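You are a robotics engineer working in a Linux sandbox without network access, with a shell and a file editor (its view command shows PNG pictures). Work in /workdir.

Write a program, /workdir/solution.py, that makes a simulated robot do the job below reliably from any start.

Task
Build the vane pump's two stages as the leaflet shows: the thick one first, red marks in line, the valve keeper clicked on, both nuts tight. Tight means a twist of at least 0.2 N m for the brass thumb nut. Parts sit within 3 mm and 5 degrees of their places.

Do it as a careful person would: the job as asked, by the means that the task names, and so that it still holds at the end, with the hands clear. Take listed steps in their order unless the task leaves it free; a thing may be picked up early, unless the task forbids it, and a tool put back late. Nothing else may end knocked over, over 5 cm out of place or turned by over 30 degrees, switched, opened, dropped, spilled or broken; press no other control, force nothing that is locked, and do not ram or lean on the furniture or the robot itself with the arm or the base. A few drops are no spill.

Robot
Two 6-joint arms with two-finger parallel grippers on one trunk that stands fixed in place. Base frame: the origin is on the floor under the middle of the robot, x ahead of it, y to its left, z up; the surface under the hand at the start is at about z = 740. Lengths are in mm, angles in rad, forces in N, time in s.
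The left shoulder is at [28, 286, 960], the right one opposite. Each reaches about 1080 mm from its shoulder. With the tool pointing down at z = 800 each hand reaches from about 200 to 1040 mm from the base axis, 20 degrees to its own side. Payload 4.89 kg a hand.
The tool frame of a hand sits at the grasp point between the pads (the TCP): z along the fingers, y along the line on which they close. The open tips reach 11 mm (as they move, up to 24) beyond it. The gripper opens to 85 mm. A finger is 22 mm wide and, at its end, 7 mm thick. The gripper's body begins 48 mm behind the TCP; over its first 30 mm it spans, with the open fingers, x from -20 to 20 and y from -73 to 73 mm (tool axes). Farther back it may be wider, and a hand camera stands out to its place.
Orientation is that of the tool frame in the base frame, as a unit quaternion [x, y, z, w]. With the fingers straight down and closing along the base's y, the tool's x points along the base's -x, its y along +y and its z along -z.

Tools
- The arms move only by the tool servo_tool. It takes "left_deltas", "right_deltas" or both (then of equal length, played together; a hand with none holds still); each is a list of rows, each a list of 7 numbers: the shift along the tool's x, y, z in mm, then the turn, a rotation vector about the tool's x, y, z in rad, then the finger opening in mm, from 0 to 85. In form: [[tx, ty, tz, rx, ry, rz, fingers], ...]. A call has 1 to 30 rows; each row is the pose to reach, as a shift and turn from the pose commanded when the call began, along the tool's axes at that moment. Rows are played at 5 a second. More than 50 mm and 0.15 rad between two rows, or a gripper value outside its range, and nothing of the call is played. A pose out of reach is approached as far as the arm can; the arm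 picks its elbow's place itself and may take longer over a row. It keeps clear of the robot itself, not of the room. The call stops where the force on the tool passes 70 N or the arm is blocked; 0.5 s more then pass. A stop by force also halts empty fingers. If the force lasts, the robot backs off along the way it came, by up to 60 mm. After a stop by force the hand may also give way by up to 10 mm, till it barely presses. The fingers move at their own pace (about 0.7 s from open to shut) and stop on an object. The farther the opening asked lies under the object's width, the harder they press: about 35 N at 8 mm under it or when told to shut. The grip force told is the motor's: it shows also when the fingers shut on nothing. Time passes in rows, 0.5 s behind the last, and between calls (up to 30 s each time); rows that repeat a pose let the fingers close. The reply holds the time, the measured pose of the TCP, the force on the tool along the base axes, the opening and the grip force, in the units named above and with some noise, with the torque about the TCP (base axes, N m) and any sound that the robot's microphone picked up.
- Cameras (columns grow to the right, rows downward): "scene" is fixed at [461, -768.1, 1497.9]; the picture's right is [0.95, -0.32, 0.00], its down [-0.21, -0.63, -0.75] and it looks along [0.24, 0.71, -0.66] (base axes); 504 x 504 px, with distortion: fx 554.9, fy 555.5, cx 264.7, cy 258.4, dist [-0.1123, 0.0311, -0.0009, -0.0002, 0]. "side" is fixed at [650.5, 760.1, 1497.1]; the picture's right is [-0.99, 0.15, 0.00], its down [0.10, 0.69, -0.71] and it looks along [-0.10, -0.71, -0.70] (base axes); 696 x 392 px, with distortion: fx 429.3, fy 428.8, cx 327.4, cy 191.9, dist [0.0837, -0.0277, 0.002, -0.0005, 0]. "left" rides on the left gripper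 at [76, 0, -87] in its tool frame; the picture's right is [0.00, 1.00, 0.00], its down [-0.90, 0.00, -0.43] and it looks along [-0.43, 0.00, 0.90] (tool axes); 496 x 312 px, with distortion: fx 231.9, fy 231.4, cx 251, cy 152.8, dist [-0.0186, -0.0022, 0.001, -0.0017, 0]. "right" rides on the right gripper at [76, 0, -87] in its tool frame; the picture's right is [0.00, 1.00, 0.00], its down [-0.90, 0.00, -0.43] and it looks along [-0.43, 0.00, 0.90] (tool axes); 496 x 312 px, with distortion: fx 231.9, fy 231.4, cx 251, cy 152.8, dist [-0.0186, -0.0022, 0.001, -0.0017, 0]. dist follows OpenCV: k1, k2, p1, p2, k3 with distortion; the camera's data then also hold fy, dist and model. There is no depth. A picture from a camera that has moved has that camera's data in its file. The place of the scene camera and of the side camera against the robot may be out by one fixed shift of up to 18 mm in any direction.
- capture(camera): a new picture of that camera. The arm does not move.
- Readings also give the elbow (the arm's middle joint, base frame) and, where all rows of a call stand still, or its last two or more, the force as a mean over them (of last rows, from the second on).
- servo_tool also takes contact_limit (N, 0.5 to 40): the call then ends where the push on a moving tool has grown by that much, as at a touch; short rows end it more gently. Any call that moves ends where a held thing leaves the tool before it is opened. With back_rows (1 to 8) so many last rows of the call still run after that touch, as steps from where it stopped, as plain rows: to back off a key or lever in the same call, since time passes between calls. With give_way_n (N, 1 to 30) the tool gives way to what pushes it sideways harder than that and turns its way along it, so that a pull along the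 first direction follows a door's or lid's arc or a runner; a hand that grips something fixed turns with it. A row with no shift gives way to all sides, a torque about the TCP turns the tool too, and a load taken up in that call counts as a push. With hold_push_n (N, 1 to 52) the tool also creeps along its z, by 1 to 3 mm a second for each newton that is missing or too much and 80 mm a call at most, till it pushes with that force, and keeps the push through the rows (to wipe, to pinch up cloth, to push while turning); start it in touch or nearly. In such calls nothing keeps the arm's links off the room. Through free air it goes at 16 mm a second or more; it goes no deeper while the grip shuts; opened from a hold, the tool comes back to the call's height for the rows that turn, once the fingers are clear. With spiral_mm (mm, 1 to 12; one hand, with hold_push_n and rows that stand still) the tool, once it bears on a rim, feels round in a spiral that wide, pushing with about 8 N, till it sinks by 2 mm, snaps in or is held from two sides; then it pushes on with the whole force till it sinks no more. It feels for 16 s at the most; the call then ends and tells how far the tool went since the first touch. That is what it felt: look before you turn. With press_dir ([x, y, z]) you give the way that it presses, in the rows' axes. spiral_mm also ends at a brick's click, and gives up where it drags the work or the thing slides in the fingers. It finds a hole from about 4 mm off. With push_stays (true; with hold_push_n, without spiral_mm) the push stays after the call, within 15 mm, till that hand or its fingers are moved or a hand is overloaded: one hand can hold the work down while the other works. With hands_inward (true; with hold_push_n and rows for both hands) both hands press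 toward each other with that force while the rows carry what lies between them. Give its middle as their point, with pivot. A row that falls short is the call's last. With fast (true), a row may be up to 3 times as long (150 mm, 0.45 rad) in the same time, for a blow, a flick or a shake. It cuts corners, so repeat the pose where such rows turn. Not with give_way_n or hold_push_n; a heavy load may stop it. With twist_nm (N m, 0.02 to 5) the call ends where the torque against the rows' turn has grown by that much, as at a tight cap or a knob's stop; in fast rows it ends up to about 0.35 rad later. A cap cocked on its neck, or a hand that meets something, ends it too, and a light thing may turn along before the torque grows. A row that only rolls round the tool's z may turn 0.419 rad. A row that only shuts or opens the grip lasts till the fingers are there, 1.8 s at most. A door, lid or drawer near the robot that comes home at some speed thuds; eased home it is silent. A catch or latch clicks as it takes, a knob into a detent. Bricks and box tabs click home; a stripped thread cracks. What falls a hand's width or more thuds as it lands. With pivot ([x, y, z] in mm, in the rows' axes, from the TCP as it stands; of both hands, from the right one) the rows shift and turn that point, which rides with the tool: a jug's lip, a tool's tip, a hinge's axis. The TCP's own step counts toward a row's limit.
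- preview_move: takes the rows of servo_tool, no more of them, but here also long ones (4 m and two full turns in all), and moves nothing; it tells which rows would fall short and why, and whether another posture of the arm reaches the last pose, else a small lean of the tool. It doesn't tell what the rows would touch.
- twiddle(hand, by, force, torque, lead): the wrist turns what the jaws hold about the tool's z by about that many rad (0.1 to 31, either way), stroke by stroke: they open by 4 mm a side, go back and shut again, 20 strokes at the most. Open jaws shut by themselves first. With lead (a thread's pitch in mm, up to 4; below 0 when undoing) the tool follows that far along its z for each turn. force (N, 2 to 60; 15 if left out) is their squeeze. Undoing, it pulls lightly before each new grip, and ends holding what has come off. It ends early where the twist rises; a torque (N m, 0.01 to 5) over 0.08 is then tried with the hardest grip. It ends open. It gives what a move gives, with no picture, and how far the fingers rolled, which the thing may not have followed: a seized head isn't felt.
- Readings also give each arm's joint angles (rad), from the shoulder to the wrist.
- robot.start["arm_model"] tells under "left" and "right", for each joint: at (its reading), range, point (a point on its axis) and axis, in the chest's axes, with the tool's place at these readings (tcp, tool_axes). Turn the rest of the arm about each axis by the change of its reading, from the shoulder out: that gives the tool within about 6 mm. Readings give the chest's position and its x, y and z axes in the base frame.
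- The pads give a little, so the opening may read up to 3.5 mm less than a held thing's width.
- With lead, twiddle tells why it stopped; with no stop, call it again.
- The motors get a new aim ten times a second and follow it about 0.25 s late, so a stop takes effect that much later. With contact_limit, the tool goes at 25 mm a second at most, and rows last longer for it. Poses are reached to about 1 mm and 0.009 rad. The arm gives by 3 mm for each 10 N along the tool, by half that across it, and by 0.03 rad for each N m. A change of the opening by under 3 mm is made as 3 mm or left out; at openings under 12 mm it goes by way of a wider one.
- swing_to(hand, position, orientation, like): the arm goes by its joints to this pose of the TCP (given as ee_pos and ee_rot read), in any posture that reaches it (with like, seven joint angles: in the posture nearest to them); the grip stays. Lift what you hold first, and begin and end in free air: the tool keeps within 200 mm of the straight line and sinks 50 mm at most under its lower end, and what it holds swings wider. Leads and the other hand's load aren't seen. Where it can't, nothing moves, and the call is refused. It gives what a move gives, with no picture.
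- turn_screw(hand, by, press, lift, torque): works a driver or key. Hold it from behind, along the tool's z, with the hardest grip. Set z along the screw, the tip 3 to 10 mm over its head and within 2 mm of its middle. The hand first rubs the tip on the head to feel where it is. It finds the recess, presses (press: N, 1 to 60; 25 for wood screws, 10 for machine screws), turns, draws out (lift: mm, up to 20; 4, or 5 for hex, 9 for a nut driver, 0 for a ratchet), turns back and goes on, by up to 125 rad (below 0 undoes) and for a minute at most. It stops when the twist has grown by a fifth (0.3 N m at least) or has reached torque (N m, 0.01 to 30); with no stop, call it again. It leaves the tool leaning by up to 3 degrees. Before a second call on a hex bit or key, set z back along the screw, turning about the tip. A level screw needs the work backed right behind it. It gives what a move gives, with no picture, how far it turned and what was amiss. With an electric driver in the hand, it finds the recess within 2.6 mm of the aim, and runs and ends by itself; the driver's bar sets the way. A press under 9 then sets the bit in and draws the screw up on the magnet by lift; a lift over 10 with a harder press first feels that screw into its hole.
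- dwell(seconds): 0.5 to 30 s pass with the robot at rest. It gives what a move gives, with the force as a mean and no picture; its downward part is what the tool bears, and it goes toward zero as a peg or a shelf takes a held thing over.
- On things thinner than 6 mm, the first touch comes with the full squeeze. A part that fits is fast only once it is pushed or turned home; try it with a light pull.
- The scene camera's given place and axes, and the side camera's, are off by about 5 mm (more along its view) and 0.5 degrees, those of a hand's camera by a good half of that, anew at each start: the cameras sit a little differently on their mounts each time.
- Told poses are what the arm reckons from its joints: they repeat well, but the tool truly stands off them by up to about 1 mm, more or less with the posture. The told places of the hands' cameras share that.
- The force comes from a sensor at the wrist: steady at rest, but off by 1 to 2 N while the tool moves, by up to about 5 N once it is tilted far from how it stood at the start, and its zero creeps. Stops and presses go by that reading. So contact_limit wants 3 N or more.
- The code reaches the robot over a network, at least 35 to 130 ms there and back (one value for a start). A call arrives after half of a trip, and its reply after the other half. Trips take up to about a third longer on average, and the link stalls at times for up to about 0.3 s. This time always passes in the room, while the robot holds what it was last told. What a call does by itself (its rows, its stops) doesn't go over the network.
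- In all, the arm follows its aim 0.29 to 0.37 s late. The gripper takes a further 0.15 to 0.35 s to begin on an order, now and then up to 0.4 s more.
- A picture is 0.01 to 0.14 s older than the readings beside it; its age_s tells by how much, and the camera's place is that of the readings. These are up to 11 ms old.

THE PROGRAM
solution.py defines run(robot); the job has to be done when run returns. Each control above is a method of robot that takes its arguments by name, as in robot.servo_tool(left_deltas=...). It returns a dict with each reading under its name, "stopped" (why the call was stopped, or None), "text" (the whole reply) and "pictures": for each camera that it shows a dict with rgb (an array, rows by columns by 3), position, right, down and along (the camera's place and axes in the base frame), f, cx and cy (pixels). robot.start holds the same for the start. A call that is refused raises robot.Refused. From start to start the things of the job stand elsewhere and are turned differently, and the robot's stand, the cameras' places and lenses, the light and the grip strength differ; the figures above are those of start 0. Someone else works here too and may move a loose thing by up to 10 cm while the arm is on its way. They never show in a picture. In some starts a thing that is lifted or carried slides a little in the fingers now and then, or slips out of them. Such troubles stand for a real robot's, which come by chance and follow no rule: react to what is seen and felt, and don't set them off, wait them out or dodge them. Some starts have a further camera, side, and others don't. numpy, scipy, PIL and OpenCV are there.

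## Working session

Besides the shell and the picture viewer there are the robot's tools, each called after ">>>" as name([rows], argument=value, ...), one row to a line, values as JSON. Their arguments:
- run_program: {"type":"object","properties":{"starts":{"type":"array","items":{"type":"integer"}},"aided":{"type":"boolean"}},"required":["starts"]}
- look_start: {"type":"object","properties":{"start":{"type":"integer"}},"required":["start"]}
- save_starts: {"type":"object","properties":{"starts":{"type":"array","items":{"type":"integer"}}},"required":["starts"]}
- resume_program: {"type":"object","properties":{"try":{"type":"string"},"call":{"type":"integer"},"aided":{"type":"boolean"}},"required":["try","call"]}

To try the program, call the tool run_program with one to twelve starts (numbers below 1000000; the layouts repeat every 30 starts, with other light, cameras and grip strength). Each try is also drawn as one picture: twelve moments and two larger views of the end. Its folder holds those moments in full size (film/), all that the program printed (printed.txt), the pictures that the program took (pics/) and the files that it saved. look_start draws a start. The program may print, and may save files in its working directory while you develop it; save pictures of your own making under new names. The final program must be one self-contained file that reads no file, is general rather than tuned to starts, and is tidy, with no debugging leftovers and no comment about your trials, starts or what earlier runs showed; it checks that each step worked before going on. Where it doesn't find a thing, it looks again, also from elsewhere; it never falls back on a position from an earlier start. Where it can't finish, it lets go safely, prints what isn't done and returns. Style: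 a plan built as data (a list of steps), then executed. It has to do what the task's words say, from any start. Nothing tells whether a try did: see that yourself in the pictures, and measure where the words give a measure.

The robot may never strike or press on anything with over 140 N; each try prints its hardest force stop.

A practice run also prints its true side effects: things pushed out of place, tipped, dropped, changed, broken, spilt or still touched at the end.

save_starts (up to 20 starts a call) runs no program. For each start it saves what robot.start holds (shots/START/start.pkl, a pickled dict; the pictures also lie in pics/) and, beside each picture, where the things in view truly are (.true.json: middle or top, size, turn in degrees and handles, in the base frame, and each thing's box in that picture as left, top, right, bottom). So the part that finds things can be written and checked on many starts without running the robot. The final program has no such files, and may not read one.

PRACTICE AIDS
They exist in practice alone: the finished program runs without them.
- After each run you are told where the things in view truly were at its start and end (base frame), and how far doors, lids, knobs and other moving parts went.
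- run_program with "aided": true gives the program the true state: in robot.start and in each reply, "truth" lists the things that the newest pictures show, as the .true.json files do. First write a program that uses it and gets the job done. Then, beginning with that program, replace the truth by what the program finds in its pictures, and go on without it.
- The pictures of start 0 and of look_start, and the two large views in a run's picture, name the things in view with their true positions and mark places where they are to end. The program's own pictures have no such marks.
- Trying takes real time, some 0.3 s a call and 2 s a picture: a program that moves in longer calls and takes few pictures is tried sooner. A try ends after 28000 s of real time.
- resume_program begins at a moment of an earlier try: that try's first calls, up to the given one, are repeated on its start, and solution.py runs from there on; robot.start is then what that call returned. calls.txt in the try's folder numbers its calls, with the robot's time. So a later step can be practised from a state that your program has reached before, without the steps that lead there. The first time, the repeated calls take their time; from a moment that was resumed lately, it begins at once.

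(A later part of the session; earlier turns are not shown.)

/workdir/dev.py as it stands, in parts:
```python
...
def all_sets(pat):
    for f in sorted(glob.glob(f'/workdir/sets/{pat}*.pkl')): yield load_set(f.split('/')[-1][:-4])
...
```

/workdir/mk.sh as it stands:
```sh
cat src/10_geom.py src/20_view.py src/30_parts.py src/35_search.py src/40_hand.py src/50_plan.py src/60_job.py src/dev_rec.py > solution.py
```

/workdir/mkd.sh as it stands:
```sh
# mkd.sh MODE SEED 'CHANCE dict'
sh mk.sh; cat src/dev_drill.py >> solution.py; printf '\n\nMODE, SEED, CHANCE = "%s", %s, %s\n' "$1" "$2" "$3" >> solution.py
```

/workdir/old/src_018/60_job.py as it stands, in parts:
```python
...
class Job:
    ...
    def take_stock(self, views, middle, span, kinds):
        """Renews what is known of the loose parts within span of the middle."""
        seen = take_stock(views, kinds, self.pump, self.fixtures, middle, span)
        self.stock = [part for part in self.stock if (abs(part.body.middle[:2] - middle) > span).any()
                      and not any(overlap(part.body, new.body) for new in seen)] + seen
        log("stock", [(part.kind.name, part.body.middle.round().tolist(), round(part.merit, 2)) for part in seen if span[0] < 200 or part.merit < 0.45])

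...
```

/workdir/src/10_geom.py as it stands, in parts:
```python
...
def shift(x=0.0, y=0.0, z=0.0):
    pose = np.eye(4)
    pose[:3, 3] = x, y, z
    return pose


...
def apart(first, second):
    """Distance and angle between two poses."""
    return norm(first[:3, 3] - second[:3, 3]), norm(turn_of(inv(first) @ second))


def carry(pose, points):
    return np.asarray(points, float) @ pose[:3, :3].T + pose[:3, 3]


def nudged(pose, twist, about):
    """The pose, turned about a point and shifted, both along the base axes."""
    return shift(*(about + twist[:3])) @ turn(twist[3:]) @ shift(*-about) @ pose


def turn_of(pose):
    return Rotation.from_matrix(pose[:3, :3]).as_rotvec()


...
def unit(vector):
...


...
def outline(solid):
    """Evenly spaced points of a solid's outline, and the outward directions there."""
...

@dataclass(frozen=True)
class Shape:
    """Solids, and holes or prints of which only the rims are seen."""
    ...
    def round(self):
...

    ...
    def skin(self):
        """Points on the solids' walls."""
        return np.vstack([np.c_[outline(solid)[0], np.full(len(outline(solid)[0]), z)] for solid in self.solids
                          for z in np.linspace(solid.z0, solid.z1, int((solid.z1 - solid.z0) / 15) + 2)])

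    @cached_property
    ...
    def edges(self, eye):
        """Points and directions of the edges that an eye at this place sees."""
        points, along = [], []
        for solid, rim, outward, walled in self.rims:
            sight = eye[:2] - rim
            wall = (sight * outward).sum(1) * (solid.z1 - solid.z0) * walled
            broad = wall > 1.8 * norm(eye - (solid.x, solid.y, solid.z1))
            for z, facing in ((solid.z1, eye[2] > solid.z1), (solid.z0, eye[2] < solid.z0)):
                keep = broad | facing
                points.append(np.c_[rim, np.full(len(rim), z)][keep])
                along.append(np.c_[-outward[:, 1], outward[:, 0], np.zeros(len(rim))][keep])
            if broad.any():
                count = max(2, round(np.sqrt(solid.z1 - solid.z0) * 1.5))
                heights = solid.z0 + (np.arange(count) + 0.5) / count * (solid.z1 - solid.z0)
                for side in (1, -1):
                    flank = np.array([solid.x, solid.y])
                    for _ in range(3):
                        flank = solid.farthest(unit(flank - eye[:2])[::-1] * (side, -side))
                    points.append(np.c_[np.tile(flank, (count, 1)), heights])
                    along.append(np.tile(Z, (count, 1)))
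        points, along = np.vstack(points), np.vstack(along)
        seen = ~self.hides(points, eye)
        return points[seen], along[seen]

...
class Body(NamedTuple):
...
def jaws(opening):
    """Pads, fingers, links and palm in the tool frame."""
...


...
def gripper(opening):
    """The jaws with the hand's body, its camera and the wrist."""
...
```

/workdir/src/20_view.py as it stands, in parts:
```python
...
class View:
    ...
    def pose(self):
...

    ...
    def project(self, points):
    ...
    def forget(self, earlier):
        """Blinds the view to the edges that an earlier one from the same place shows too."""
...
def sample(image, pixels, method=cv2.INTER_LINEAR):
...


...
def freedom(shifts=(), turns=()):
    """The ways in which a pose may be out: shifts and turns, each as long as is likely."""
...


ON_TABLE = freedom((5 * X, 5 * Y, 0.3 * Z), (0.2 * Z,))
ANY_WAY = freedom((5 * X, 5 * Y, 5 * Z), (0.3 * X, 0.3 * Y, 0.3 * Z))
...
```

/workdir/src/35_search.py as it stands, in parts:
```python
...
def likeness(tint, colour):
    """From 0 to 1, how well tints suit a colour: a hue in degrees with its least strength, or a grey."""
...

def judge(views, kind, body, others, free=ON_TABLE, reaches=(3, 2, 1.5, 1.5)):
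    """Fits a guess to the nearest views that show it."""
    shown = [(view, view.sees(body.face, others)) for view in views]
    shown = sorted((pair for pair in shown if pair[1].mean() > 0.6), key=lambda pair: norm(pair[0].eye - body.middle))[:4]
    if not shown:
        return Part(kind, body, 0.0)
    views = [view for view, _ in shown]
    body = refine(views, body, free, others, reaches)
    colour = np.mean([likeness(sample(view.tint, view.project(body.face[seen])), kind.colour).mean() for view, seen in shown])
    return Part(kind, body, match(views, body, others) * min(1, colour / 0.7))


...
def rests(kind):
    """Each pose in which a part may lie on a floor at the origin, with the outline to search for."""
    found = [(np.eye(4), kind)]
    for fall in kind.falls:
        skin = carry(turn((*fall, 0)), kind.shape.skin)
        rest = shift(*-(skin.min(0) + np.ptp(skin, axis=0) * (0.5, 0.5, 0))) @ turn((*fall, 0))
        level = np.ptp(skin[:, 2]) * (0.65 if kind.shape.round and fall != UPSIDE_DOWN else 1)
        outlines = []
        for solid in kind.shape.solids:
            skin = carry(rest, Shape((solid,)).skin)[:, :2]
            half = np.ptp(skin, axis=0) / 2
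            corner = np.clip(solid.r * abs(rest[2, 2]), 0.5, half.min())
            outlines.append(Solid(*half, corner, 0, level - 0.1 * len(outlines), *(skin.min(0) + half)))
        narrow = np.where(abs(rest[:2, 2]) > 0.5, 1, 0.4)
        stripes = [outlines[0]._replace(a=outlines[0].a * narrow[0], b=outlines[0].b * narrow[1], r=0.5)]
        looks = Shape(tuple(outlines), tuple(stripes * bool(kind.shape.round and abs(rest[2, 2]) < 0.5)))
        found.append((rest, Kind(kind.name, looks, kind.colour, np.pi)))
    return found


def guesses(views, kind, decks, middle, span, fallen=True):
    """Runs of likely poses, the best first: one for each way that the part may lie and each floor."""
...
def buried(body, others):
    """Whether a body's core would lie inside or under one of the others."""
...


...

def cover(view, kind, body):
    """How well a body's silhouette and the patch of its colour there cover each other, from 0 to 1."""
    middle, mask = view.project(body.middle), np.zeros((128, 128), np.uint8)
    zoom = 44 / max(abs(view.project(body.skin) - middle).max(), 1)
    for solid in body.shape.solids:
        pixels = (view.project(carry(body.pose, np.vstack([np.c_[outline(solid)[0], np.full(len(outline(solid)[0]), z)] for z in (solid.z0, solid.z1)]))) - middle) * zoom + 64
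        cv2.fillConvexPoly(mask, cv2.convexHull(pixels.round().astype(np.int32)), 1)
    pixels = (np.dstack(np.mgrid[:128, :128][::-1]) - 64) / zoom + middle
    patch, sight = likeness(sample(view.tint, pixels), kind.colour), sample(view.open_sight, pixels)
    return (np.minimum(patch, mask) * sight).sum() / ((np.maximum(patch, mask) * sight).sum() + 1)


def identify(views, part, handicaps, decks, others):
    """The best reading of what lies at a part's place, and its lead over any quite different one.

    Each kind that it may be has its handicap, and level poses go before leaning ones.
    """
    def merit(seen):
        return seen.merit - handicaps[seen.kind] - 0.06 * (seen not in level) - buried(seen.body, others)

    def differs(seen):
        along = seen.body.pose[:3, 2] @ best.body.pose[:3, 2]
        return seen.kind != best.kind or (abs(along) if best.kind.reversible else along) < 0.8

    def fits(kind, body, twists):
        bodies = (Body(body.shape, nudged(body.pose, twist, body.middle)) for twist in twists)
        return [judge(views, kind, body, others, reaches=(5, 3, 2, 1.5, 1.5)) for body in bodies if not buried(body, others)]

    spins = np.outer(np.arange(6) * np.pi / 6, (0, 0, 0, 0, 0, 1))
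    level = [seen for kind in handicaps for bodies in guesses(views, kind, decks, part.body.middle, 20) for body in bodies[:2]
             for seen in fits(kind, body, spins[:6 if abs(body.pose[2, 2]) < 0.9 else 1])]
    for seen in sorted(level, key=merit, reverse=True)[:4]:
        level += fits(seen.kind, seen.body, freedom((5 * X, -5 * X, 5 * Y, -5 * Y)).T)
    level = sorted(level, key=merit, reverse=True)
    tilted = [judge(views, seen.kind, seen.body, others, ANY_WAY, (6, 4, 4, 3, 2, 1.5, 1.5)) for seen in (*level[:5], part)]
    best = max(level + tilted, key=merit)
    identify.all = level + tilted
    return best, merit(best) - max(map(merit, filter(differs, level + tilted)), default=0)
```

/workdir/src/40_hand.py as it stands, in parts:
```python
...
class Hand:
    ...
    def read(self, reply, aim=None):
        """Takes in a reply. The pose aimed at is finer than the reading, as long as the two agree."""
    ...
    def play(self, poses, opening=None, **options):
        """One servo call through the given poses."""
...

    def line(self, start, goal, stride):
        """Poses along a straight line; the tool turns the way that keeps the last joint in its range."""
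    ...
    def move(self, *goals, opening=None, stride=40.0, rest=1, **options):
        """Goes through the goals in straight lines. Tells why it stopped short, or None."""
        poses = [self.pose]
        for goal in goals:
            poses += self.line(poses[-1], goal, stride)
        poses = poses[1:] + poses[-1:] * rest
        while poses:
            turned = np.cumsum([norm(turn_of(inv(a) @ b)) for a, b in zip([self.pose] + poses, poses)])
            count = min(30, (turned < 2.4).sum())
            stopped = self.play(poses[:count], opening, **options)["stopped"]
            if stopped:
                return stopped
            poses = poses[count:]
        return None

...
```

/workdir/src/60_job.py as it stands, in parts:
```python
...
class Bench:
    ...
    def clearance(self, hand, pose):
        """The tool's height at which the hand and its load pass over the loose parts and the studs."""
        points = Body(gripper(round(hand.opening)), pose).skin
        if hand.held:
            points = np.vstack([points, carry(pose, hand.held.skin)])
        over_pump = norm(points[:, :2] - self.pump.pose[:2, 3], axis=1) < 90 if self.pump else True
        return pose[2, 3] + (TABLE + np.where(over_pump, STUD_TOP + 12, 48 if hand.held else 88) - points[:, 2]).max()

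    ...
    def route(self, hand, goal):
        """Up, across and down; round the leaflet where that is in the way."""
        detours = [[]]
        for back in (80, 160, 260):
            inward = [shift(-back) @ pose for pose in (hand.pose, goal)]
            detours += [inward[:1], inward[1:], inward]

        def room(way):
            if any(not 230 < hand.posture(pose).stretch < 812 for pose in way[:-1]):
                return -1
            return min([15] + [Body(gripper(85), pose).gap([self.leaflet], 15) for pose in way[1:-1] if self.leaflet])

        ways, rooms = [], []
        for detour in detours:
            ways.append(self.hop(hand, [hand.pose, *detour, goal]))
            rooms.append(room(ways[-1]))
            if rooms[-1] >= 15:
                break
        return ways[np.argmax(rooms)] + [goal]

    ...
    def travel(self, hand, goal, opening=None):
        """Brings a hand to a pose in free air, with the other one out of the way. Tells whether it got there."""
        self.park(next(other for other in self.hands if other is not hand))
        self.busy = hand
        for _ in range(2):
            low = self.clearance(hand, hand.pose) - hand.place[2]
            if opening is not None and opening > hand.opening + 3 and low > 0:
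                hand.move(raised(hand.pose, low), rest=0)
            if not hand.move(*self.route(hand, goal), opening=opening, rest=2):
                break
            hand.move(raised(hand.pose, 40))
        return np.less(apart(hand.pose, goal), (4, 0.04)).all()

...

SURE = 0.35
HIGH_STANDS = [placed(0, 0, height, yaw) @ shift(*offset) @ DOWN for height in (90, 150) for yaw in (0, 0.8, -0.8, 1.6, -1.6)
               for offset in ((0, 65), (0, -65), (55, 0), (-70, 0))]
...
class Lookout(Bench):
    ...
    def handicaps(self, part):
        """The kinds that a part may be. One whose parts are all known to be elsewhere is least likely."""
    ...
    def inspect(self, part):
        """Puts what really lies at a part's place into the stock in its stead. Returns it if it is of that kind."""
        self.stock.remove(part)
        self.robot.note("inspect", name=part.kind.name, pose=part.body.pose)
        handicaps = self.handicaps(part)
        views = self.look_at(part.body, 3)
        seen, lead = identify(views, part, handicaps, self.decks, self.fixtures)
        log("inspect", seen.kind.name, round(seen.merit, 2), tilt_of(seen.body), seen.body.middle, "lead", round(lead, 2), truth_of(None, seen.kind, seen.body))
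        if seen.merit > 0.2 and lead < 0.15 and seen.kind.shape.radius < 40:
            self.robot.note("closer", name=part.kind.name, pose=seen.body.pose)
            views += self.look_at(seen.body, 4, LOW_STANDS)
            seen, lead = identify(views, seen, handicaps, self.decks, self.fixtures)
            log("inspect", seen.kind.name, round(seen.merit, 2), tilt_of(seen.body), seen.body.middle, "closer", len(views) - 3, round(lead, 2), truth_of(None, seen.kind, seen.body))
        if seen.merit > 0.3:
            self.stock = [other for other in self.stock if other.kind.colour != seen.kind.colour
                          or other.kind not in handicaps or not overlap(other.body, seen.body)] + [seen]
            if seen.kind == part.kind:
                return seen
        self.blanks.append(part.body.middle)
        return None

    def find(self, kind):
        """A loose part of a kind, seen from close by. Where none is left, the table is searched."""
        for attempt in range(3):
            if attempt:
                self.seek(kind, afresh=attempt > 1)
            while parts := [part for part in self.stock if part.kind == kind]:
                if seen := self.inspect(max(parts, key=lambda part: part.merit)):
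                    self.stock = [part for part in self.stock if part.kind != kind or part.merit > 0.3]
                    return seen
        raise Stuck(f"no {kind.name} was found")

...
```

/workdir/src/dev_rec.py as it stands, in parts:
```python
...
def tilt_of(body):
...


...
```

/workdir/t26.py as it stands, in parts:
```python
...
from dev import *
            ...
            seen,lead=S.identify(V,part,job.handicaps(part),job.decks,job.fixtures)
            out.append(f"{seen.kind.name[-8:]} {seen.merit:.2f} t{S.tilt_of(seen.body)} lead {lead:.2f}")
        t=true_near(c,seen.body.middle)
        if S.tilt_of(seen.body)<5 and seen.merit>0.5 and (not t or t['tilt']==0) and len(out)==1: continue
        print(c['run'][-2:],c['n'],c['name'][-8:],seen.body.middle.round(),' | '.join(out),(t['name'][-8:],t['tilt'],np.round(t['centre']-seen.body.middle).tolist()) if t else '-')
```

```bash
cd /workdir && python - <<'E'
p='src/35_search.py'; s=open(p).read()
s=s[:s.index("def cover(view")]+'''def cover(view, kind, body):
    """How well a body's silhouette and the patch of its colour there cover each other, from 0 to 1."""
    middle, mask = view.project(body.middle), np.zeros((96, 96), np.uint8)
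    zoom = 33 / max(abs(view.project(body.skin) - middle).max(), 1)
    for solid in body.shape.solids:
        pixels = (view.project(carry(body.pose, wall(solid))) - middle) * zoom + 48
        cv2.fillConvexPoly(mask, cv2.convexHull(pixels.round().astype(np.int32)), 1)
    pixels = (np.dstack(np.mgrid[:96, :96][::-1]) - 48) / zoom + middle
    patch, sight = likeness(sample(view.tint, pixels), kind.colour), sample(view.open_sight, pixels)
    return (np.minimum(patch, mask) * sight).sum() / ((np.maximum(patch, mask) * sight).sum() + 1)


def identify(views, part, handicaps, decks, others):
    """The best reading of what lies at a part's place, and its lead over any quite different one.

    Each kind that it may be has its handicap, and level poses go before leaning ones.
    """
    scores = {}

    def consider(kind, body, twist=np.zeros(6), free=ON_TABLE):
        body = Body(body.shape, nudged(body.pose, twist, body.middle))
        seen = judge(views, kind, body, others, free, (5, 4, 3, 2, 1.5, 1.5), len(views))
        covered = np.mean([cover(view, kind, seen.body) for view in views]) if views and kind.colour.hue else 0
        scores[seen] = seen.merit + 1.5 * covered - handicaps[kind] - 0.06 * (free is ANY_WAY) - buried(seen.body, others)

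    def leading(count):
        return sorted(scores, key=scores.get, reverse=True)[:count]

    def differs(seen):
        along = seen.body.pose[:3, 2] @ best.body.pose[:3, 2]
        return seen.kind != best.kind or (abs(along) if best.kind.reversible else along) < 0.8

    consider(part.kind, part.body)
    for kind in handicaps:
        for bodies in guesses(views, kind, decks, part.body.middle, 20):
            for body in itertools.islice((body for body in bodies[:3] if not buried(body, others)), 2):
                for yaw in np.arange(6 if abs(body.pose[2, 2]) < 0.9 else 1) * np.pi / 6:
                    consider(kind, body, np.r_[0, 0, 0, yaw * Z])
    for seen, twist in itertools.product(leading(4), freedom((5 * X, -5 * X, 5 * Y, -5 * Y)).T):
        consider(seen.kind, seen.body, twist)
    for seen in leading(5):
        consider(seen.kind, seen.body, free=ANY_WAY)
    best, = leading(1)
    return best, scores[best] - max((scores[seen] for seen in scores if differs(seen)), default=0)
'''
s=s.replace("def judge(views, kind, body, others, free=ON_TABLE, reaches=(3, 2, 1.5, 1.5)):","def judge(views, kind, body, others, free=ON_TABLE, reaches=(3, 2, 1.5, 1.5), most=4):")
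s=s.replace("body.middle))[:4]\n","body.middle))[:most]\n")
s=s.replace("carry(rest, Shape((solid,)).skin)[:, :2]","carry(rest, wall(solid))[:, :2]")
open(p,'w').write(s)
p='src/10_geom.py'; s=open(p).read()
s=s.replace('''        """Points on the solids' walls."""
        return np.vstack([np.c_[outline(solid)[0], np.full(len(outline(solid)[0]), z)] for solid in self.solids
                          for z in np.linspace(solid.z0, solid.z1, int((solid.z1 - solid.z0) / 15) + 2)])
''','''        return np.vstack([wall(solid) for solid in self.solids])
''')
s=s.replace('''@dataclass(frozen=True)
class Shape:''','''@cache
def wall(solid):
    """Points on a solid's wall."""
    rim = outline(solid)[0]
    return np.vstack([np.c_[rim, np.full(len(rim), z)] for z in np.linspace(solid.z0, solid.z1, int((solid.z1 - solid.z0) / 15) + 2)])


@dataclass(frozen=True)
class Shape:''')
s=s.replace('''            wall = (sight * outward).sum(1) * (solid.z1 - solid.z0) * walled
            broad = wall > 1.8 * norm(eye - (solid.x, solid.y, solid.z1))
''','''            breadth = (sight * outward).sum(1) * (solid.z1 - solid.z0) * walled
            broad = breadth > 1.8 * norm(eye - (solid.x, solid.y, solid.z1))
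''')
open(p,'w').write(s)
E
sh mk.sh; sed -i 's/for V in (c\[.views.\]\[:3\],c\[.views.\])\[:1+(len(c\[.views.\])>3)\]:/&/; s/out.append(f"{seen.kind.name\[-8:\]} {seen.merit:.2f} t{S.tilt_of(seen.body)} lead {lead:.2f}")/out.append(f"{seen.kind.name[-6:]} {seen.merit:.2f} t{S.tilt_of(seen.body)} +{lead:.2f}"); part=seen/; s/ and len(out)==1: continue/ and lead>.15: continue/; s/print(c\[.run.\]\[-2:\],c\[.n.\],c\[.name.\]\[-8:\],seen.body.middle.round(),/print(c["run"][1:3]+c["run"][-2:],c["n"],f"{time.time()-t0:.0f}s",/' t26.py; (python t26.py 02 keeper,valve > o1.txt &  python t26.py 021 nut,vane > o2.txt; wait); cat o1.txt o2.txt
```

```text
2015 462 3s  valve 0.52 t111 +0.47 ('st valve', 111, [0.0, 0.0, -1.0])
2015 482 2s  valve 0.56 t111 +0.45 ('st valve', 111, [0.0, -0.0, -1.0])
2015 525 2s keeper 0.72 t0 +0.14 ('e keeper', 0, [1.0, -0.0, 0.0])
2015 557 5s keeper 0.72 t0 +0.15 ('e keeper', 0, [0.0, -0.0, 0.0])
2017 500 3s  valve 0.08 t111 +0.05 -
2017 602 3s keeper 0.77 t180 +0.13 ('e keeper', 180, [-2.0, 1.0, -1.0])
2017 624 3s keeper 0.54 t90 +0.10 ('e keeper', 90, [-2.0, 2.0, -0.0])
2018 405 2s keeper 0.67 t0 +0.12 ('e keeper', 0, [1.0, -1.0, 0.0])
2020 727 3s  valve 0.52 t111 +0.37 ('st valve', 111, [-1.0, 0.0, -1.0])
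2020 747 3s  valve 0.46 t111 +0.40 ('st valve', 111, [-1.0, 0.0, -1.0])
2020 864 2s keeper 0.60 t6 +0.06 ('e keeper', 90, [-1.0, 1.0, -0.0])
2021 461 3s  valve 0.37 t111 +0.47 ('st valve', 111, [0.0, 1.0, -1.0])
2021 470 3s  valve 0.38 t111 +0.54 ('st valve', 111, [0.0, 1.0, -1.0])
2021 499 3s  valve 0.44 t111 +0.60 ('st valve', 111, [1.0, 0.0, -1.0])
2021 573 4s keeper 0.77 t180 +0.13 ('e keeper', 180, [1.0, 1.0, -1.0])
2022 463 2s  valve 0.72 t180 +0.65 ('st valve', 180, [-0.0, -0.0, -1.0])
2022 485 2s  valve 0.46 t111 +0.47 ('st valve', 111, [0.0, -1.0, -1.0])
2022 528 2s keeper 0.70 t0 +0.14 ('e keeper', 0, [1.0, -1.0, 0.0])
2022 560 4s keeper 0.76 t180 +0.10 ('e keeper', 180, [0.0, -1.0, -1.0])
2022 582 2s keeper 0.53 t90 +0.01 ('e keeper', 90, [1.0, -1.0, 0.0])
2115 448 2s  valve 0.47 t111 +0.43 ('st valve', 111, [-0.0, -1.0, -1.0])
2115 468 2s  valve 0.51 t111 +0.39 ('st valve', 111, [-0.0, -1.0, -1.0])
2117 442 4s  valve 0.70 t180 +0.45 ('st valve', 180, [-2.0, 1.0, -1.0])
2117 463 2s  valve 0.49 t111 +0.47 ('st valve', 111, [-2.0, 1.0, -1.0])
2117 568 13s keeper 0.63 t0 +0.02 | keeper 0.53 t90 +0.08 ('e keeper', 90, [-1.0, 1.0, -1.0])
2118 382 3s  valve 0.41 t111 +0.61 ('st valve', 111, [0.0, -1.0, -1.0])
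2118 402 3s  valve 0.37 t111 +0.56 ('st valve', 111, [1.0, -1.0, -1.0])
2118 452 7s keeper 0.66 t0 +0.12 | keeper 0.61 t0 +0.07 ('e keeper', 0, [1.0, -1.0, -0.0])
2120 530 7s keeper 0.60 t0 +0.06 | keeper 0.46 t90 +0.08 -
2121 466 8s keeper 0.74 t0 +0.16 | keeper 0.67 t0 +0.09 -
2121 538 9s keeper 0.53 t90 +0.05 | keeper 0.48 t90 +0.05 -
2122 420 4s  valve 0.43 t111 +0.61 ('st valve', 111, [0.0, -1.0, -1.0])
2122 441 2s  valve 0.50 t111 +0.49 ('st valve', 111, [1.0, -1.0, -1.0])
2122 493 7s keeper 0.70 t0 +0.13 | keeper 0.63 t0 +0.08 ('e keeper', 0, [1.0, -1.0, 1.0])
2122 557 10s keeper 0.66 t0 +0.11 | keeper 0.63 t0 +0.09 ('e keeper', 0, [0.0, -0.0, 0.0])
2122 611 10s keeper 0.66 t0 +0.11 | keeper 0.62 t0 +0.09 ('e keeper', 0, [1.0, -0.0, 0.0])
2115 200 11s t vane 0.60 t88 +0.48 | t vane 0.59 t88 +0.68 ('ort vane', 90, [0.0, -0.0, -1.0])
2115 281 15s t vane 0.59 t93 +0.55 | t vane 0.61 t93 +0.71 ('ort vane', 90, [-0.0, -1.0, -1.0])
2115 304 16s t vane 0.60 t92 +0.59 | t vane 0.62 t92 +0.74 ('ort vane', 90, [-0.0, -1.0, -1.0])
2115 333 8s t vane 0.52 t90 +0.46 | t vane 0.62 t90 +0.65 ('ort vane', 90, [-0.0, -0.0, -1.0])
2115 363 3s t vane 0.63 t0 +0.55 ('ort vane', 180, [-1.0, -1.0, 0.0])
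2117 219 3s t vane 0.56 t90 +0.66 ('ort vane', 90, [-1.0, 1.0, -1.0])
2117 326 3s t vane 0.59 t90 +0.52 ('ort vane', 90, [-2.0, 1.0, -1.0])
2117 974 8s mb nut 0.61 t38 +0.38 -
2117 1040 13s mb nut 0.37 t90 +0.26 | mb nut 0.41 t90 +0.28 -
2117 1060 12s mb nut 0.37 t90 +0.28 | mb nut 0.40 t90 +0.25 -
2117 1126 14s mb nut 0.60 t180 +0.02 | mb nut 0.59 t180 +0.09 -
2117 1157 14s mb nut 0.39 t90 +0.25 | mb nut 0.44 t90 +0.27 -
2118 278 3s t vane 0.56 t90 +0.57 ('ort vane', 90, [1.0, -0.0, -1.0])
2120 204 12s t vane 0.45 t90 +0.30 | t vane 0.51 t90 +0.65 ('ort vane', 90, [-1.0, -0.0, -1.0])
2120 290 3s t vane 0.60 t90 +0.66 ('ort vane', 90, [-1.0, 0.0, -1.0])
2120 339 3s t vane 0.49 t90 +0.54 ('ort vane', 90, [-2.0, 0.0, -1.0])
2120 359 3s t vane 0.62 t90 +0.71 ('ort vane', 90, [-1.0, -0.0, -1.0])
2120 379 3s t vane 0.64 t0 +0.60 ('ort vane', 180, [-1.0, -0.0, -0.0])
2120 875 13s mb nut 0.60 t0 +0.00 | mb nut 0.60 t180 +0.05 -
2120 906 13s mb nut 0.40 t90 +0.27 | mb nut 0.43 t90 +0.28 -
2121 230 8s t vane 0.50 t90 +0.36 | t vane 0.58 t90 +0.60 ('ort vane', 90, [1.0, 1.0, -1.0])
2121 327 11s t vane 0.59 t89 +0.44 | t vane 0.59 t89 +0.51 ('ort vane', 90, [-0.0, 1.0, -1.0])
2121 355 3s t vane 0.63 t0 +0.69 ('ort vane', 180, [0.0, 1.0, 0.0])
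2121 885 14s mb nut 0.50 t90 +0.15 | mb nut 0.50 t90 +0.22 -
2121 919 14s mb nut 0.44 t90 +0.26 | mb nut 0.44 t90 +0.27 -
2122 266 6s t vane 0.53 t90 +0.68 ('ort vane', 90, [1.0, -1.0, -1.0])
2122 287 3s t vane 0.62 t0 +0.57 ('ort vane', 180, [1.0, -1.0, -0.0])
2122 339 3s t vane 0.54 t0 +0.53 ('ort vane', 180, [0.0, -1.0, -0.0])
2122 963 13s mb nut 0.44 t90 +0.39 | mb nut 0.43 t90 +0.31 -
2122 1041 13s mb nut 0.43 t90 +0.39 | mb nut 0.44 t90 +0.30 -
```

```bash
cd /workdir && sed -i 's/if seen.merit > 0.2 and lead < 0.15 and/if seen.merit > 0.15 and lead < 0.1 and/' src/60_job.py && sh mk.sh && cat > t36.py <<'E'
import sys, numpy as np, solution as S, time
from dev import *
for D in all_sets(sys.argv[1]):
    job=D['job']; first=D['first']
    for c in D['cases']:
        if c['label']!='everywhere' or c['afresh'] or not any(w in c['name'] for w in sys.argv[2].split(',')): continue
        t0=time.time()
        for v in c['views']: v.forget(min((f for f in first if f.hand is v.hand),key=lambda f:np.linalg.norm(f.pose-v.pose)))
        seen=S.take_stock(c['views'],[c['kind']],job.decks,job.fixtures,job.pump.pose[:2,3]+(-50,-50),(380,600),True,[],0.08)
        print(c['run'][-2:],c['n'],f"{time.time()-t0:.0f}s",c['name'][-6:],' '.join(f"{p.merit:.2f}t{S.tilt_of(p.body)}{p.body.middle[:2].round().astype(int).tolist()}" for p in seen[:5]),'T',[(int(t['centre'][0]),int(t['centre'][1]),t['tilt']) for t in c['truth'] if c['name'] in t['name']])
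E
(python t36.py 021 sleeve > o1.txt &  python t36.py 021 nut,rotor > o2.txt; wait); cat o1.txt o2.txt
```

```text
17 618 7s sleeve 0.34t90[790, -58] 0.13t0[854, 36] 0.11t90[905, -675] 0.11t90[570, 212] 0.10t90[587, 191] T [(789, -57, 90), (860, -149, 0)]
17 679 7s sleeve 0.59t0[701, -241] 0.34t90[790, -58] 0.12t90[570, 212] 0.11t90[942, -662] 0.10t90[908, -638] T [(789, -57, 90), (700, -240, 0)]
17 768 7s sleeve 0.58t0[701, -241] 0.32t90[596, -32] 0.14t90[737, -60] 0.14t90[1035, 386] 0.11t90[585, 191] T [(595, -31, 90), (700, -240, 0)]
18 558 6s sleeve 0.30t90[455, -3] 0.16t90[850, -610] 0.09t90[936, 435] 0.08t90[672, 2] T [(456, 0, 90), (769, -49, 0)]
18 608 6s sleeve 0.31t90[456, 1] 0.28t90[700, -264] 0.10t90[844, -613] T [(456, 0, 90), (704, -268, 90)]
18 681 6s sleeve 0.54t0[560, 350] 0.36t90[703, -267] 0.10t90[657, -41] 0.09t90[680, 216] T [(561, 350, 0), (704, -268, 90)]
18 779 6s sleeve 0.56t0[560, 350] 0.34t90[703, -267] T [(561, 350, 0), (704, -268, 90)]
20 584 6s sleeve 0.66t0[594, -59] 0.11t90[703, 318] 0.10t90[722, 302] 0.10t0[711, 308] T []
20 656 6s sleeve 0.43t0[720, -279] 0.32t90[701, 76] 0.09t90[428, 446] 0.09t90[699, 324] 0.09t0[710, 308] T []
20 694 6s sleeve 0.45t0[720, -279] 0.33t90[701, 75] 0.19t90[916, 433] 0.10t90[720, 340] T []
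21 587 7s sleeve 0.33t90[741, -194] 0.13t0[943, -630] 0.12t90[1072, 433] 0.10t90[659, 244] 0.09t90[737, -5] T []
21 648 7s sleeve 0.57t0[629, 79] 0.31t90[741, -194] 0.14t90[1069, 433] 0.11t0[942, -629] T []
21 739 7s sleeve 0.59t0[757, -99] 0.57t0[629, 80] 0.12t90[943, -631] 0.11t90[647, 237] 0.08t90[766, -99] T []
22 658 6s sleeve 0.31t90[444, -89] 0.10t90[888, 435] 0.08t0[644, 337] T [(498, 26, 0), (445, -90, 90)]
22 709 6s sleeve 0.52t0[459, -69] 0.29t90[444, -89] 0.11t0[445, -67] 0.10t90[895, 443] 0.09t90[517, 29] T [(459, -69, 0), (444, -90, 90)]
22 786 6s sleeve 0.57t0[459, -69] 0.54t0[560, -20] 0.11t0[559, -32] 0.10t90[368, 445] 0.09t0[543, -20] T [(459, -69, 0), (561, -20, 180)]
15 76 11s  rotor 0.50t0[523, 518] 0.23t90[601, -484] 0.14t90[885, 550] 0.12t90[854, 550] 0.09t90[518, 125] T [(523, 517, 0)]
17 86 13s  rotor 0.66t0[576, 205] 0.19t90[1022, 379] 0.09t90[735, -625] T [(575, 206, 0)]
17 912 24s mb nut 0.39t0[753, -97] 0.17t0[792, -401] T []
17 998 24s mb nut 0.72t0[791, -391] 0.27t0[921, -176] 0.08t0[602, -181] T []
17 1084 23s mb nut 0.73t0[790, -391] 0.55t180[668, -345] T []
18 76 11s  rotor 0.66t0[729, 155] 0.13t90[849, -625] 0.10t90[850, -589] T [(729, 154, 180)]
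18 887 21s mb nut 0.65t0[710, -319] 0.12t0[765, -429] T []
18 960 20s mb nut 0.74t0[710, -311] 0.68t0[769, -369] T []
20 80 11s  rotor 0.49t0[834, 273] T [(834, 273, 0)]
20 795 21s mb nut 0.55t0[562, -141] T []
20 843 21s mb nut 0.53t0[562, -141] T []
20 957 20s mb nut 0.77t0[659, -310] T []
20 1039 21s mb nut 0.77t0[659, -310] 0.76t0[479, -22] T []
21 86 13s  rotor 0.72t0[620, 259] 0.15t90[801, -506] T [(621, 260, 0)]
21 823 24s mb nut 0.43t90[901, 65] 0.14t0[720, -323] T []
21 976 24s mb nut 0.78t0[749, -370] 0.74t0[706, 138] T []
22 76 11s  rotor 0.15t90[556, 240] T [(564, 250, 90)]
22 107 11s  rotor 0.12t0[564, 248] 0.08t90[299, 405] T [(564, 250, 90)]
22 858 20s mb nut 0.75t0[578, -128] T []
22 931 20s mb nut 0.75t0[519, -308] 0.34t90[522, -404] 0.08t180[552, -241] T []
22 979 20s mb nut 0.74t0[519, -309] 0.34t90[522, -404] T []
```

```bash
cd /workdir && python - <<'E'
p='src/10_geom.py'; s=open(p).read()
s=s.replace('''def turn_of(pose):''','''def plumb(pose):
    """The pose, turned by the shortest way so that its z points straight down."""
    tipping = unit(np.cross(pose[:3, 2], -Z)) * np.arccos(np.clip(-pose[2, 2], -1, 1))
    return nudged(pose, np.r_[0, 0, 0, tipping], pose[:3, 3])


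def turn_of(pose):''')
open(p,'w').write(s)
p='src/40_hand.py'; s=open(p).read()
s=s.replace('''            if stopped:
                return stopped
            poses = poses[count:]
''','''            if stopped or np.greater(apart(self.pose, poses[count - 1]), (6, 0.05)).any():
                return stopped or "fell short"
            poses = poses[count:]
''')
s=s.replace('''            stopped = self.play(poses[:count], opening, **options)["stopped"]
''','''            stopped = self.play(poses[:count], opening, **options)["stopped"]
''')
s=s.replace('''        poses = [self.pose]
        for goal in goals:
            poses += self.line(poses[-1], goal, stride)
        poses = poses[1:] + poses[-1:] * rest
        while poses:
''','''        poses = [self.pose]
        for goal in goals:
            poses += self.line(poses[-1], goal, stride)
        poses = poses[1:] + poses[-1:] * rest
        while poses:
            poses[:1] = self.line(self.pose, poses[0], 45)
''')
open(p,'w').write(s)
p='src/60_job.py'; s=open(p).read()
s=s.replace('''        points = Body(gripper(round(hand.opening)), pose).skin
        if hand.held:
            points = np.vstack([points, carry(pose, hand.held.skin)])
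''','''        shapes = (gripper(round(hand.opening)), hand.held) if hand.held else (gripper(85), jaws(0))
        points = carry(pose, np.vstack([shape.skin for shape in shapes]))
''')
s=s.replace('''        for back in (80, 160, 260):
            inward = [shift(-back) @ pose for pose in (hand.pose, goal)]
            detours += [inward[:1], inward[1:], inward]
''','''        for back in (0, 80, -80, 160, 260):
            corners = [shift(-back) @ plumb(pose) for pose in (hand.pose, goal)]
            detours += [corners[:1], corners[1:], corners]
''')
s=s.replace('''        """Up, across and down; round the leaflet where that is in the way."""''','''        """Up, across and down; with a detour where the leaflet is in the way or the arm can't follow."""''')
s=s.replace("if opening is not None and opening > hand.opening + 3 and low > 0:","if opening is not None and abs(opening - hand.opening) > 3 and low > 0:")
s=s.replace("SURE = 0.35\n","SEEN, SURE = 0.27, 0.35\n").replace("if seen.merit > 0.3:\n            self.stock","if seen.merit > SEEN:\n            self.stock").replace("part.kind != kind or part.merit > 0.3]","part.kind != kind or part.merit > SEEN]")
open(p,'w').write(s)
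E
grep -n "0.135" src/40_hand.py
```

```text
82:        count = int(max(norm(way) / stride, (abs(swing) + norm(rest)) / 0.135)) + 1
```

```bash
cd /workdir && sh mkd.sh B 2 '{k.name: 0.45 if k.shape.radius > 15 or "long" in k.name else 0.2 for k in KINDS}' && python -c "import solution"
```

```text
(no output)
```

>>> run_program(starts=[15,23,24,25,27,28], aided=true)

```text
start 15: the program ran to its end; ended at 1808 s after 865 calls; force stops 0; side effects: none; picture: runs/022_start15/film.png
truly, at the start (base frame, mm): thick stator middle [674.0, 220.0, 753.0], turned 115.0 degrees; thick rotor middle [602.0, 463.0, 753.0], turned -125.0 degrees; long vane middle [427.0, 24.0, 761.0], turned -94.0 degrees; long vane middle [424.0, -16.0, 761.0], turned -94.0 degrees; thin stator middle [464.0, 321.0, 749.0], turned 133.0 degrees; thin rotor middle [522.0, 515.0, 749.0], turned 135.0 degrees; short vane middle [579.0, -45.0, 749.0], turned -178.0 degrees; short vane middle [363.0, -140.0, 749.0], turned -154.0 degrees; black middle plate middle [419.0, 128.0, 745.0], turned 24.0 degrees; silver end plate middle [403.0, 453.0, 755.0], turned -143.0 degrees; exhaust valve middle [662.0, 50.0, 745.0], turned 52.0 degrees; inlet strainer middle [348.0, -103.0, 755.0], turned -21.0 degrees; blue oil baffle middle [677.0, -148.0, 756.0], turned -107.0 degrees; spacer sleeve middle [424.0, 211.0, 753.0], turned -134.0 degrees; spacer sleeve middle [557.0, -258.0, 753.0], turned 118.0 degrees; valve keeper middle [501.0, -62.0, 746.0], turned 138.0 degrees
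truly, at the end (base frame, mm): thick stator middle [570.0, 120.0, 781.0], turned 90.0 degrees; thick rotor middle [574.0, 121.0, 781.0], turned 90.0 degrees; long vane middle [573.0, 105.0, 781.0], turned 89.0 degrees; long vane middle [671.0, 271.0, 753.0], turned 30.0 degrees; thin stator middle [464.0, 321.0, 749.0], turned 133.0 degrees; thin rotor middle [522.0, 515.0, 749.0], turned 135.0 degrees; short vane middle [579.0, -45.0, 749.0], turned -178.0 degrees; short vane middle [363.0, -140.0, 749.0], turned -154.0 degrees; black middle plate middle [419.0, 128.0, 745.0], turned 24.0 degrees; silver end plate middle [403.0, 453.0, 755.0], turned -143.0 degrees; exhaust valve middle [662.0, 50.0, 745.0], turned 52.0 degrees; inlet strainer middle [348.0, -103.0, 755.0], turned -21.0 degrees; blue oil baffle middle [677.0, -148.0, 756.0], turned -107.0 degrees; spacer sleeve middle [424.0, 211.0, 753.0], turned -134.0 degrees; spacer sleeve middle [557.0, -258.0, 753.0], turned 118.0 degrees; valve keeper middle [501.0, -62.0, 746.0], turned 138.0 degrees
Stopped: the long vane did not go in. Not fitted: long vane, long vane, middle plate, thin stator, thin rotor, short vane, short vane, end plate, exhaust valve, valve keeper, spacer sleeve, spacer sleeve, oil baffle, thumb nut, thumb nut, inlet strainer.

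start 23: the program ran to its end; ended at 2066 s after 942 calls; force stops 0; side effects: none; picture: runs/022_start23/film.png
truly, at the start (base frame, mm): thick stator middle [474.0, 203.0, 753.0], turned 86.0 degrees; thick rotor middle [759.0, 290.0, 753.0], turned -137.0 degrees; long vane middle [496.0, -59.0, 761.0], turned -86.0 degrees; long vane middle [499.0, -99.0, 761.0], turned -86.0 degrees; thin stator middle [731.0, 134.0, 749.0], turned -76.0 degrees; thin rotor middle [726.0, 394.0, 749.0], turned 3.0 degrees; short vane middle [723.0, -269.0, 749.0], turned 4.0 degrees; short vane middle [841.0, -162.0, 749.0], turned -14.0 degrees; black middle plate middle [455.0, 62.0, 745.0], turned 74.0 degrees; silver end plate middle [486.0, 360.0, 755.0], turned 100.0 degrees; exhaust valve middle [415.0, -35.0, 745.0], turned 174.0 degrees; inlet strainer middle [528.0, 5.0, 755.0], turned -112.0 degrees; blue oil baffle middle [660.0, -171.0, 756.0], turned -119.0 degrees; spacer sleeve middle [774.0, -18.0, 753.0], turned -159.0 degrees; spacer sleeve middle [647.0, -264.0, 753.0], turned 76.0 degrees; valve keeper middle [421.0, -121.0, 746.0], turned -88.0 degrees
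truly, at the end (base frame, mm): thick stator middle [620.0, 120.0, 781.0], turned 90.0 degrees; thick rotor middle [624.0, 120.0, 781.0], turned 89.0 degrees; long vane middle [624.0, 105.0, 781.0], turned 90.0 degrees; long vane middle [624.0, 134.0, 781.0], turned 90.0 degrees; thin stator middle [620.0, 120.0, 813.0], turned 90.0 degrees; thin rotor middle [623.0, 120.0, 813.0], turned -90.0 degrees; short vane middle [623.0, 105.0, 813.0], turned 88.0 degrees; short vane middle [624.0, 134.0, 813.0], turned 90.0 degrees; black middle plate middle [621.0, 120.0, 799.0], turned -90.0 degrees; silver end plate middle [620.0, 121.0, 837.0], turned -90.0 degrees; exhaust valve middle [604.0, 120.0, 839.0], turned -96.0 degrees; inlet strainer middle [620.0, 37.0, 765.0], turned 47.0 degrees; blue oil baffle middle [621.0, 120.0, 862.0], turned -90.0 degrees; spacer sleeve middle [619.0, 156.0, 847.0], turned -158.0 degrees; spacer sleeve middle [620.0, 84.0, 847.0], turned 115.0 degrees; valve keeper middle [604.0, 121.0, 851.0], turned -22.0 degrees
The pump is built.

start 24: the program ran to its end; ended at 1469 s after 811 calls; force stops 0; side effects: vp vane10 on the floor; picture: runs/022_start24/film.png
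truly, at the start (base frame, mm): thick stator middle [836.0, 272.0, 753.0], turned 78.0 degrees; thick rotor middle [767.0, 442.0, 753.0], turned -20.0 degrees; long vane middle [577.0, -101.0, 761.0], turned -90.0 degrees; long vane middle [577.0, -141.0, 761.0], turned -90.0 degrees; thin stator middle [641.0, 253.0, 749.0], turned -70.0 degrees; thin rotor middle [741.0, 309.0, 749.0], turned 142.0 degrees; short vane middle [495.0, -92.0, 749.0], turned 96.0 degrees; short vane middle [698.0, -161.0, 749.0], turned -130.0 degrees; black middle plate middle [531.0, 192.0, 745.0], turned 55.0 degrees; silver end plate middle [578.0, 395.0, 755.0], turned 16.0 degrees; exhaust valve middle [505.0, 54.0, 745.0], turned -61.0 degrees; inlet strainer middle [636.0, -298.0, 755.0], turned -170.0 degrees; blue oil baffle middle [820.0, -152.0, 756.0], turned -103.0 degrees; spacer sleeve middle [809.0, 5.0, 753.0], turned 64.0 degrees; spacer sleeve middle [715.0, -218.0, 753.0], turned -51.0 degrees; valve keeper middle [818.0, -230.0, 746.0], turned 2.0 degrees
truly, at the end (base frame, mm): thick stator middle [720.0, 70.0, 781.0], turned -89.0 degrees; thick rotor middle [723.0, 70.0, 781.0], turned -88.0 degrees; long vane middle [724.0, 56.0, 781.0], turned 90.0 degrees; long vane middle [722.0, 85.0, 781.0], turned 94.0 degrees; thin stator middle [720.0, 70.0, 813.0], turned -90.0 degrees; thin rotor middle [724.0, 70.0, 813.0], turned 90.0 degrees; short vane middle [692.0, -287.0, 6.0], turned 127.0 degrees; short vane middle [724.0, 56.0, 813.0], turned -93.0 degrees; black middle plate middle [720.0, 71.0, 799.0], turned -90.0 degrees; silver end plate middle [578.0, 395.0, 755.0], turned 16.0 degrees; exhaust valve middle [505.0, 54.0, 745.0], turned -61.0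 degrees; inlet strainer middle [636.0, -298.0, 755.0], turned -170.0 degrees; blue oil baffle middle [820.0, -152.0, 756.0], turned -103.0 degrees; spacer sleeve middle [809.0, 5.0, 753.0], turned 64.0 degrees; spacer sleeve middle [715.0, -218.0, 753.0], turned -51.0 degrees; valve keeper middle [818.0, -230.0, 746.0], turned 2.0 degrees
Stopped: no short vane was found. Not fitted: short vane, end plate, exhaust valve, valve keeper, spacer sleeve, spacer sleeve, oil baffle, thumb nut, thumb nut, inlet strainer.

start 25: the program ran to its end; ended at 1178 s after 606 calls; force stops 2, the hardest at 70 N; side effects: none; picture: runs/022_start25/film.png
truly, at the start (base frame, mm): thick stator middle [670.0, 182.0, 753.0], turned -45.0 degrees; thick rotor middle [659.0, 283.0, 753.0], turned 18.0 degrees; long vane middle [426.0, -113.0, 761.0], turned -76.0 degrees; long vane middle [436.0, -152.0, 761.0], turned -76.0 degrees; thin stator middle [546.0, 264.0, 749.0], turned -11.0 degrees; thin rotor middle [551.0, 367.0, 749.0], turned 115.0 degrees; short vane middle [567.0, -379.0, 749.0], turned -155.0 degrees; short vane middle [355.0, -243.0, 749.0], turned 120.0 degrees; black middle plate middle [434.0, 372.0, 745.0], turned -127.0 degrees; silver end plate middle [413.0, 146.0, 755.0], turned -34.0 degrees; exhaust valve middle [446.0, -13.0, 745.0], turned -103.0 degrees; inlet strainer middle [372.0, -35.0, 755.0], turned 151.0 degrees; blue oil baffle middle [608.0, -200.0, 756.0], turned -108.0 degrees; spacer sleeve middle [422.0, -315.0, 753.0], turned -48.0 degrees; spacer sleeve middle [402.0, 34.0, 753.0], turned -170.0 degrees; valve keeper middle [536.0, -101.0, 746.0], turned -172.0 degrees
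truly, at the end (base frame, mm): thick stator middle [570.0, 70.0, 781.0], turned -90.0 degrees; thick rotor middle [574.0, 70.0, 781.0], turned -90.0 degrees; long vane middle [573.0, 56.0, 781.0], turned 88.0 degrees; long vane middle [574.0, 84.0, 781.0], turned 89.0 degrees; thin stator middle [434.0, 126.0, 760.0], turned 136.0 degrees; thin rotor middle [551.0, 367.0, 749.0], turned 115.0 degrees; short vane middle [567.0, -379.0, 749.0], turned -155.0 degrees; short vane middle [355.0, -243.0, 749.0], turned 120.0 degrees; black middle plate middle [571.0, 70.0, 799.0], turned -90.0 degrees; silver end plate middle [397.0, 138.0, 755.0], turned -48.0 degrees; exhaust valve middle [446.0, -13.0, 745.0], turned -103.0 degrees; inlet strainer middle [372.0, -35.0, 755.0], turned 151.0 degrees; blue oil baffle middle [608.0, -200.0, 756.0], turned -108.0 degrees; spacer sleeve middle [422.0, -315.0, 753.0], turned -48.0 degrees; spacer sleeve middle [402.0, 34.0, 753.0], turned -170.0 degrees; valve keeper middle [536.0, -101.0, 746.0], turned -172.0 degrees
Stopped: the thin stator did not go in. Not fitted: thin stator, thin rotor, short vane, short vane, end plate, exhaust valve, valve keeper, spacer sleeve, spacer sleeve, oil baffle, thumb nut, thumb nut, inlet strainer.

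start 27: the program ran to its end; ended at 2222 s after 1030 calls; force stops 0; side effects: none; picture: runs/022_start27/film.png
truly, at the start (base frame, mm): thick stator middle [675.0, 331.0, 753.0], turned -61.0 degrees; thick rotor middle [457.0, 443.0, 753.0], turned 168.0 degrees; long vane middle [428.0, -50.0, 761.0], turned -85.0 degrees; long vane middle [432.0, -90.0, 761.0], turned -85.0 degrees; thin stator middle [750.0, 453.0, 749.0], turned -39.0 degrees; thin rotor middle [472.0, 319.0, 749.0], turned 79.0 degrees; short vane middle [593.0, -47.0, 749.0], turned -63.0 degrees; short vane middle [657.0, -35.0, 749.0], turned 2.0 degrees; black middle plate middle [393.0, 41.0, 745.0], turned -164.0 degrees; silver end plate middle [569.0, 449.0, 755.0], turned 164.0 degrees; exhaust valve middle [721.0, -5.0, 745.0], turned 152.0 degrees; inlet strainer middle [586.0, -274.0, 755.0], turned 171.0 degrees; blue oil baffle middle [630.0, -191.0, 756.0], turned -72.0 degrees; spacer sleeve middle [458.0, -281.0, 753.0], turned -73.0 degrees; spacer sleeve middle [525.0, -229.0, 753.0], turned -18.0 degrees; valve keeper middle [481.0, 128.0, 746.0], turned -78.0 degrees
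truly, at the end (base frame, mm): thick stator middle [570.0, 120.0, 781.0], turned -90.0 degrees; thick rotor middle [574.0, 120.0, 781.0], turned 89.0 degrees; long vane middle [573.0, 134.0, 781.0], turned 90.0 degrees; long vane middle [573.0, 105.0, 781.0], turned 90.0 degrees; thin stator middle [570.0, 121.0, 813.0], turned -90.0 degrees; thin rotor middle [573.0, 120.0, 813.0], turned 90.0 degrees; short vane middle [573.0, 134.0, 813.0], turned 90.0 degrees; short vane middle [573.0, 106.0, 813.0], turned 90.0 degrees; black middle plate middle [570.0, 120.0, 799.0], turned -90.0 degrees; silver end plate middle [569.0, 120.0, 837.0], turned -90.0 degrees; exhaust valve middle [553.0, 120.0, 839.0], turned -147.0 degrees; inlet strainer middle [570.0, 37.0, 765.0], turned 129.0 degrees; blue oil baffle middle [570.0, 120.0, 862.0], turned 90.0 degrees; spacer sleeve middle [570.0, 84.0, 847.0], turned -14.0 degrees; spacer sleeve middle [570.0, 155.0, 847.0], turned -160.0 degrees; valve keeper middle [553.0, 120.0, 851.0], turned -87.0 degrees
The pump is built.

start 28: the program ran to its end; ended at 857 s after 418 calls; force stops 0; side effects: none; picture: runs/022_start28/film.png
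truly, at the start (base frame, mm): thick stator middle [691.0, 203.0, 753.0], turned 146.0 degrees; thick rotor middle [600.0, 309.0, 753.0], turned -165.0 degrees; long vane middle [472.0, -229.0, 761.0], turned -89.0 degrees; long vane middle [473.0, -269.0, 761.0], turned -89.0 degrees; thin stator middle [496.0, 199.0, 749.0], turned -11.0 degrees; thin rotor middle [532.0, 353.0, 749.0], turned -21.0 degrees; short vane middle [559.0, -261.0, 749.0], turned -122.0 degrees; short vane middle [528.0, -204.0, 749.0], turned -91.0 degrees; black middle plate middle [479.0, -26.0, 745.0], turned 146.0 degrees; silver end plate middle [439.0, 319.0, 755.0], turned 177.0 degrees; exhaust valve middle [732.0, 86.0, 745.0], turned -111.0 degrees; inlet strainer middle [416.0, -248.0, 755.0], turned -22.0 degrees; blue oil baffle middle [646.0, -238.0, 756.0], turned -72.0 degrees; spacer sleeve middle [725.0, -64.0, 753.0], turned -147.0 degrees; spacer sleeve middle [641.0, -162.0, 753.0], turned 98.0 degrees; valve keeper middle [732.0, 17.0, 746.0], turned -59.0 degrees
truly, at the end (base frame, mm): thick stator middle [620.0, 19.0, 781.0], turned -90.0 degrees; thick rotor middle [995.0, 366.0, 758.0], turned 2.0 degrees; long vane middle [472.0, -229.0, 761.0], turned -89.0 degrees; long vane middle [473.0, -269.0, 761.0], turned -89.0 degrees; thin stator middle [496.0, 199.0, 749.0], turned -11.0 degrees; thin rotor middle [532.0, 353.0, 749.0], turned -21.0 degrees; short vane middle [559.0, -261.0, 749.0], turned -122.0 degrees; short vane middle [528.0, -204.0, 749.0], turned -91.0 degrees; black middle plate middle [479.0, -26.0, 745.0], turned 146.0 degrees; silver end plate middle [439.0, 319.0, 755.0], turned 177.0 degrees; exhaust valve middle [732.0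, 86.0, 745.0], turned -111.0 degrees; inlet strainer middle [416.0, -248.0, 755.0], turned -22.0 degrees; blue oil baffle middle [646.0, -238.0, 756.0], turned -72.0 degrees; spacer sleeve middle [725.0, -64.0, 753.0], turned -147.0 degrees; spacer sleeve middle [641.0, -162.0, 753.0], turned 98.0 degrees; valve keeper middle [732.0, 17.0, 746.0], turned -59.0 degrees
Stopped: the thick rotor did not go in. Not fitted: thick rotor, long vane, long vane, middle plate, thin stator, thin rotor, short vane, short vane, end plate, exhaust valve, valve keeper, spacer sleeve, spacer sleeve, oil baffle, thumb nut, thumb nut, inlet strainer.
```

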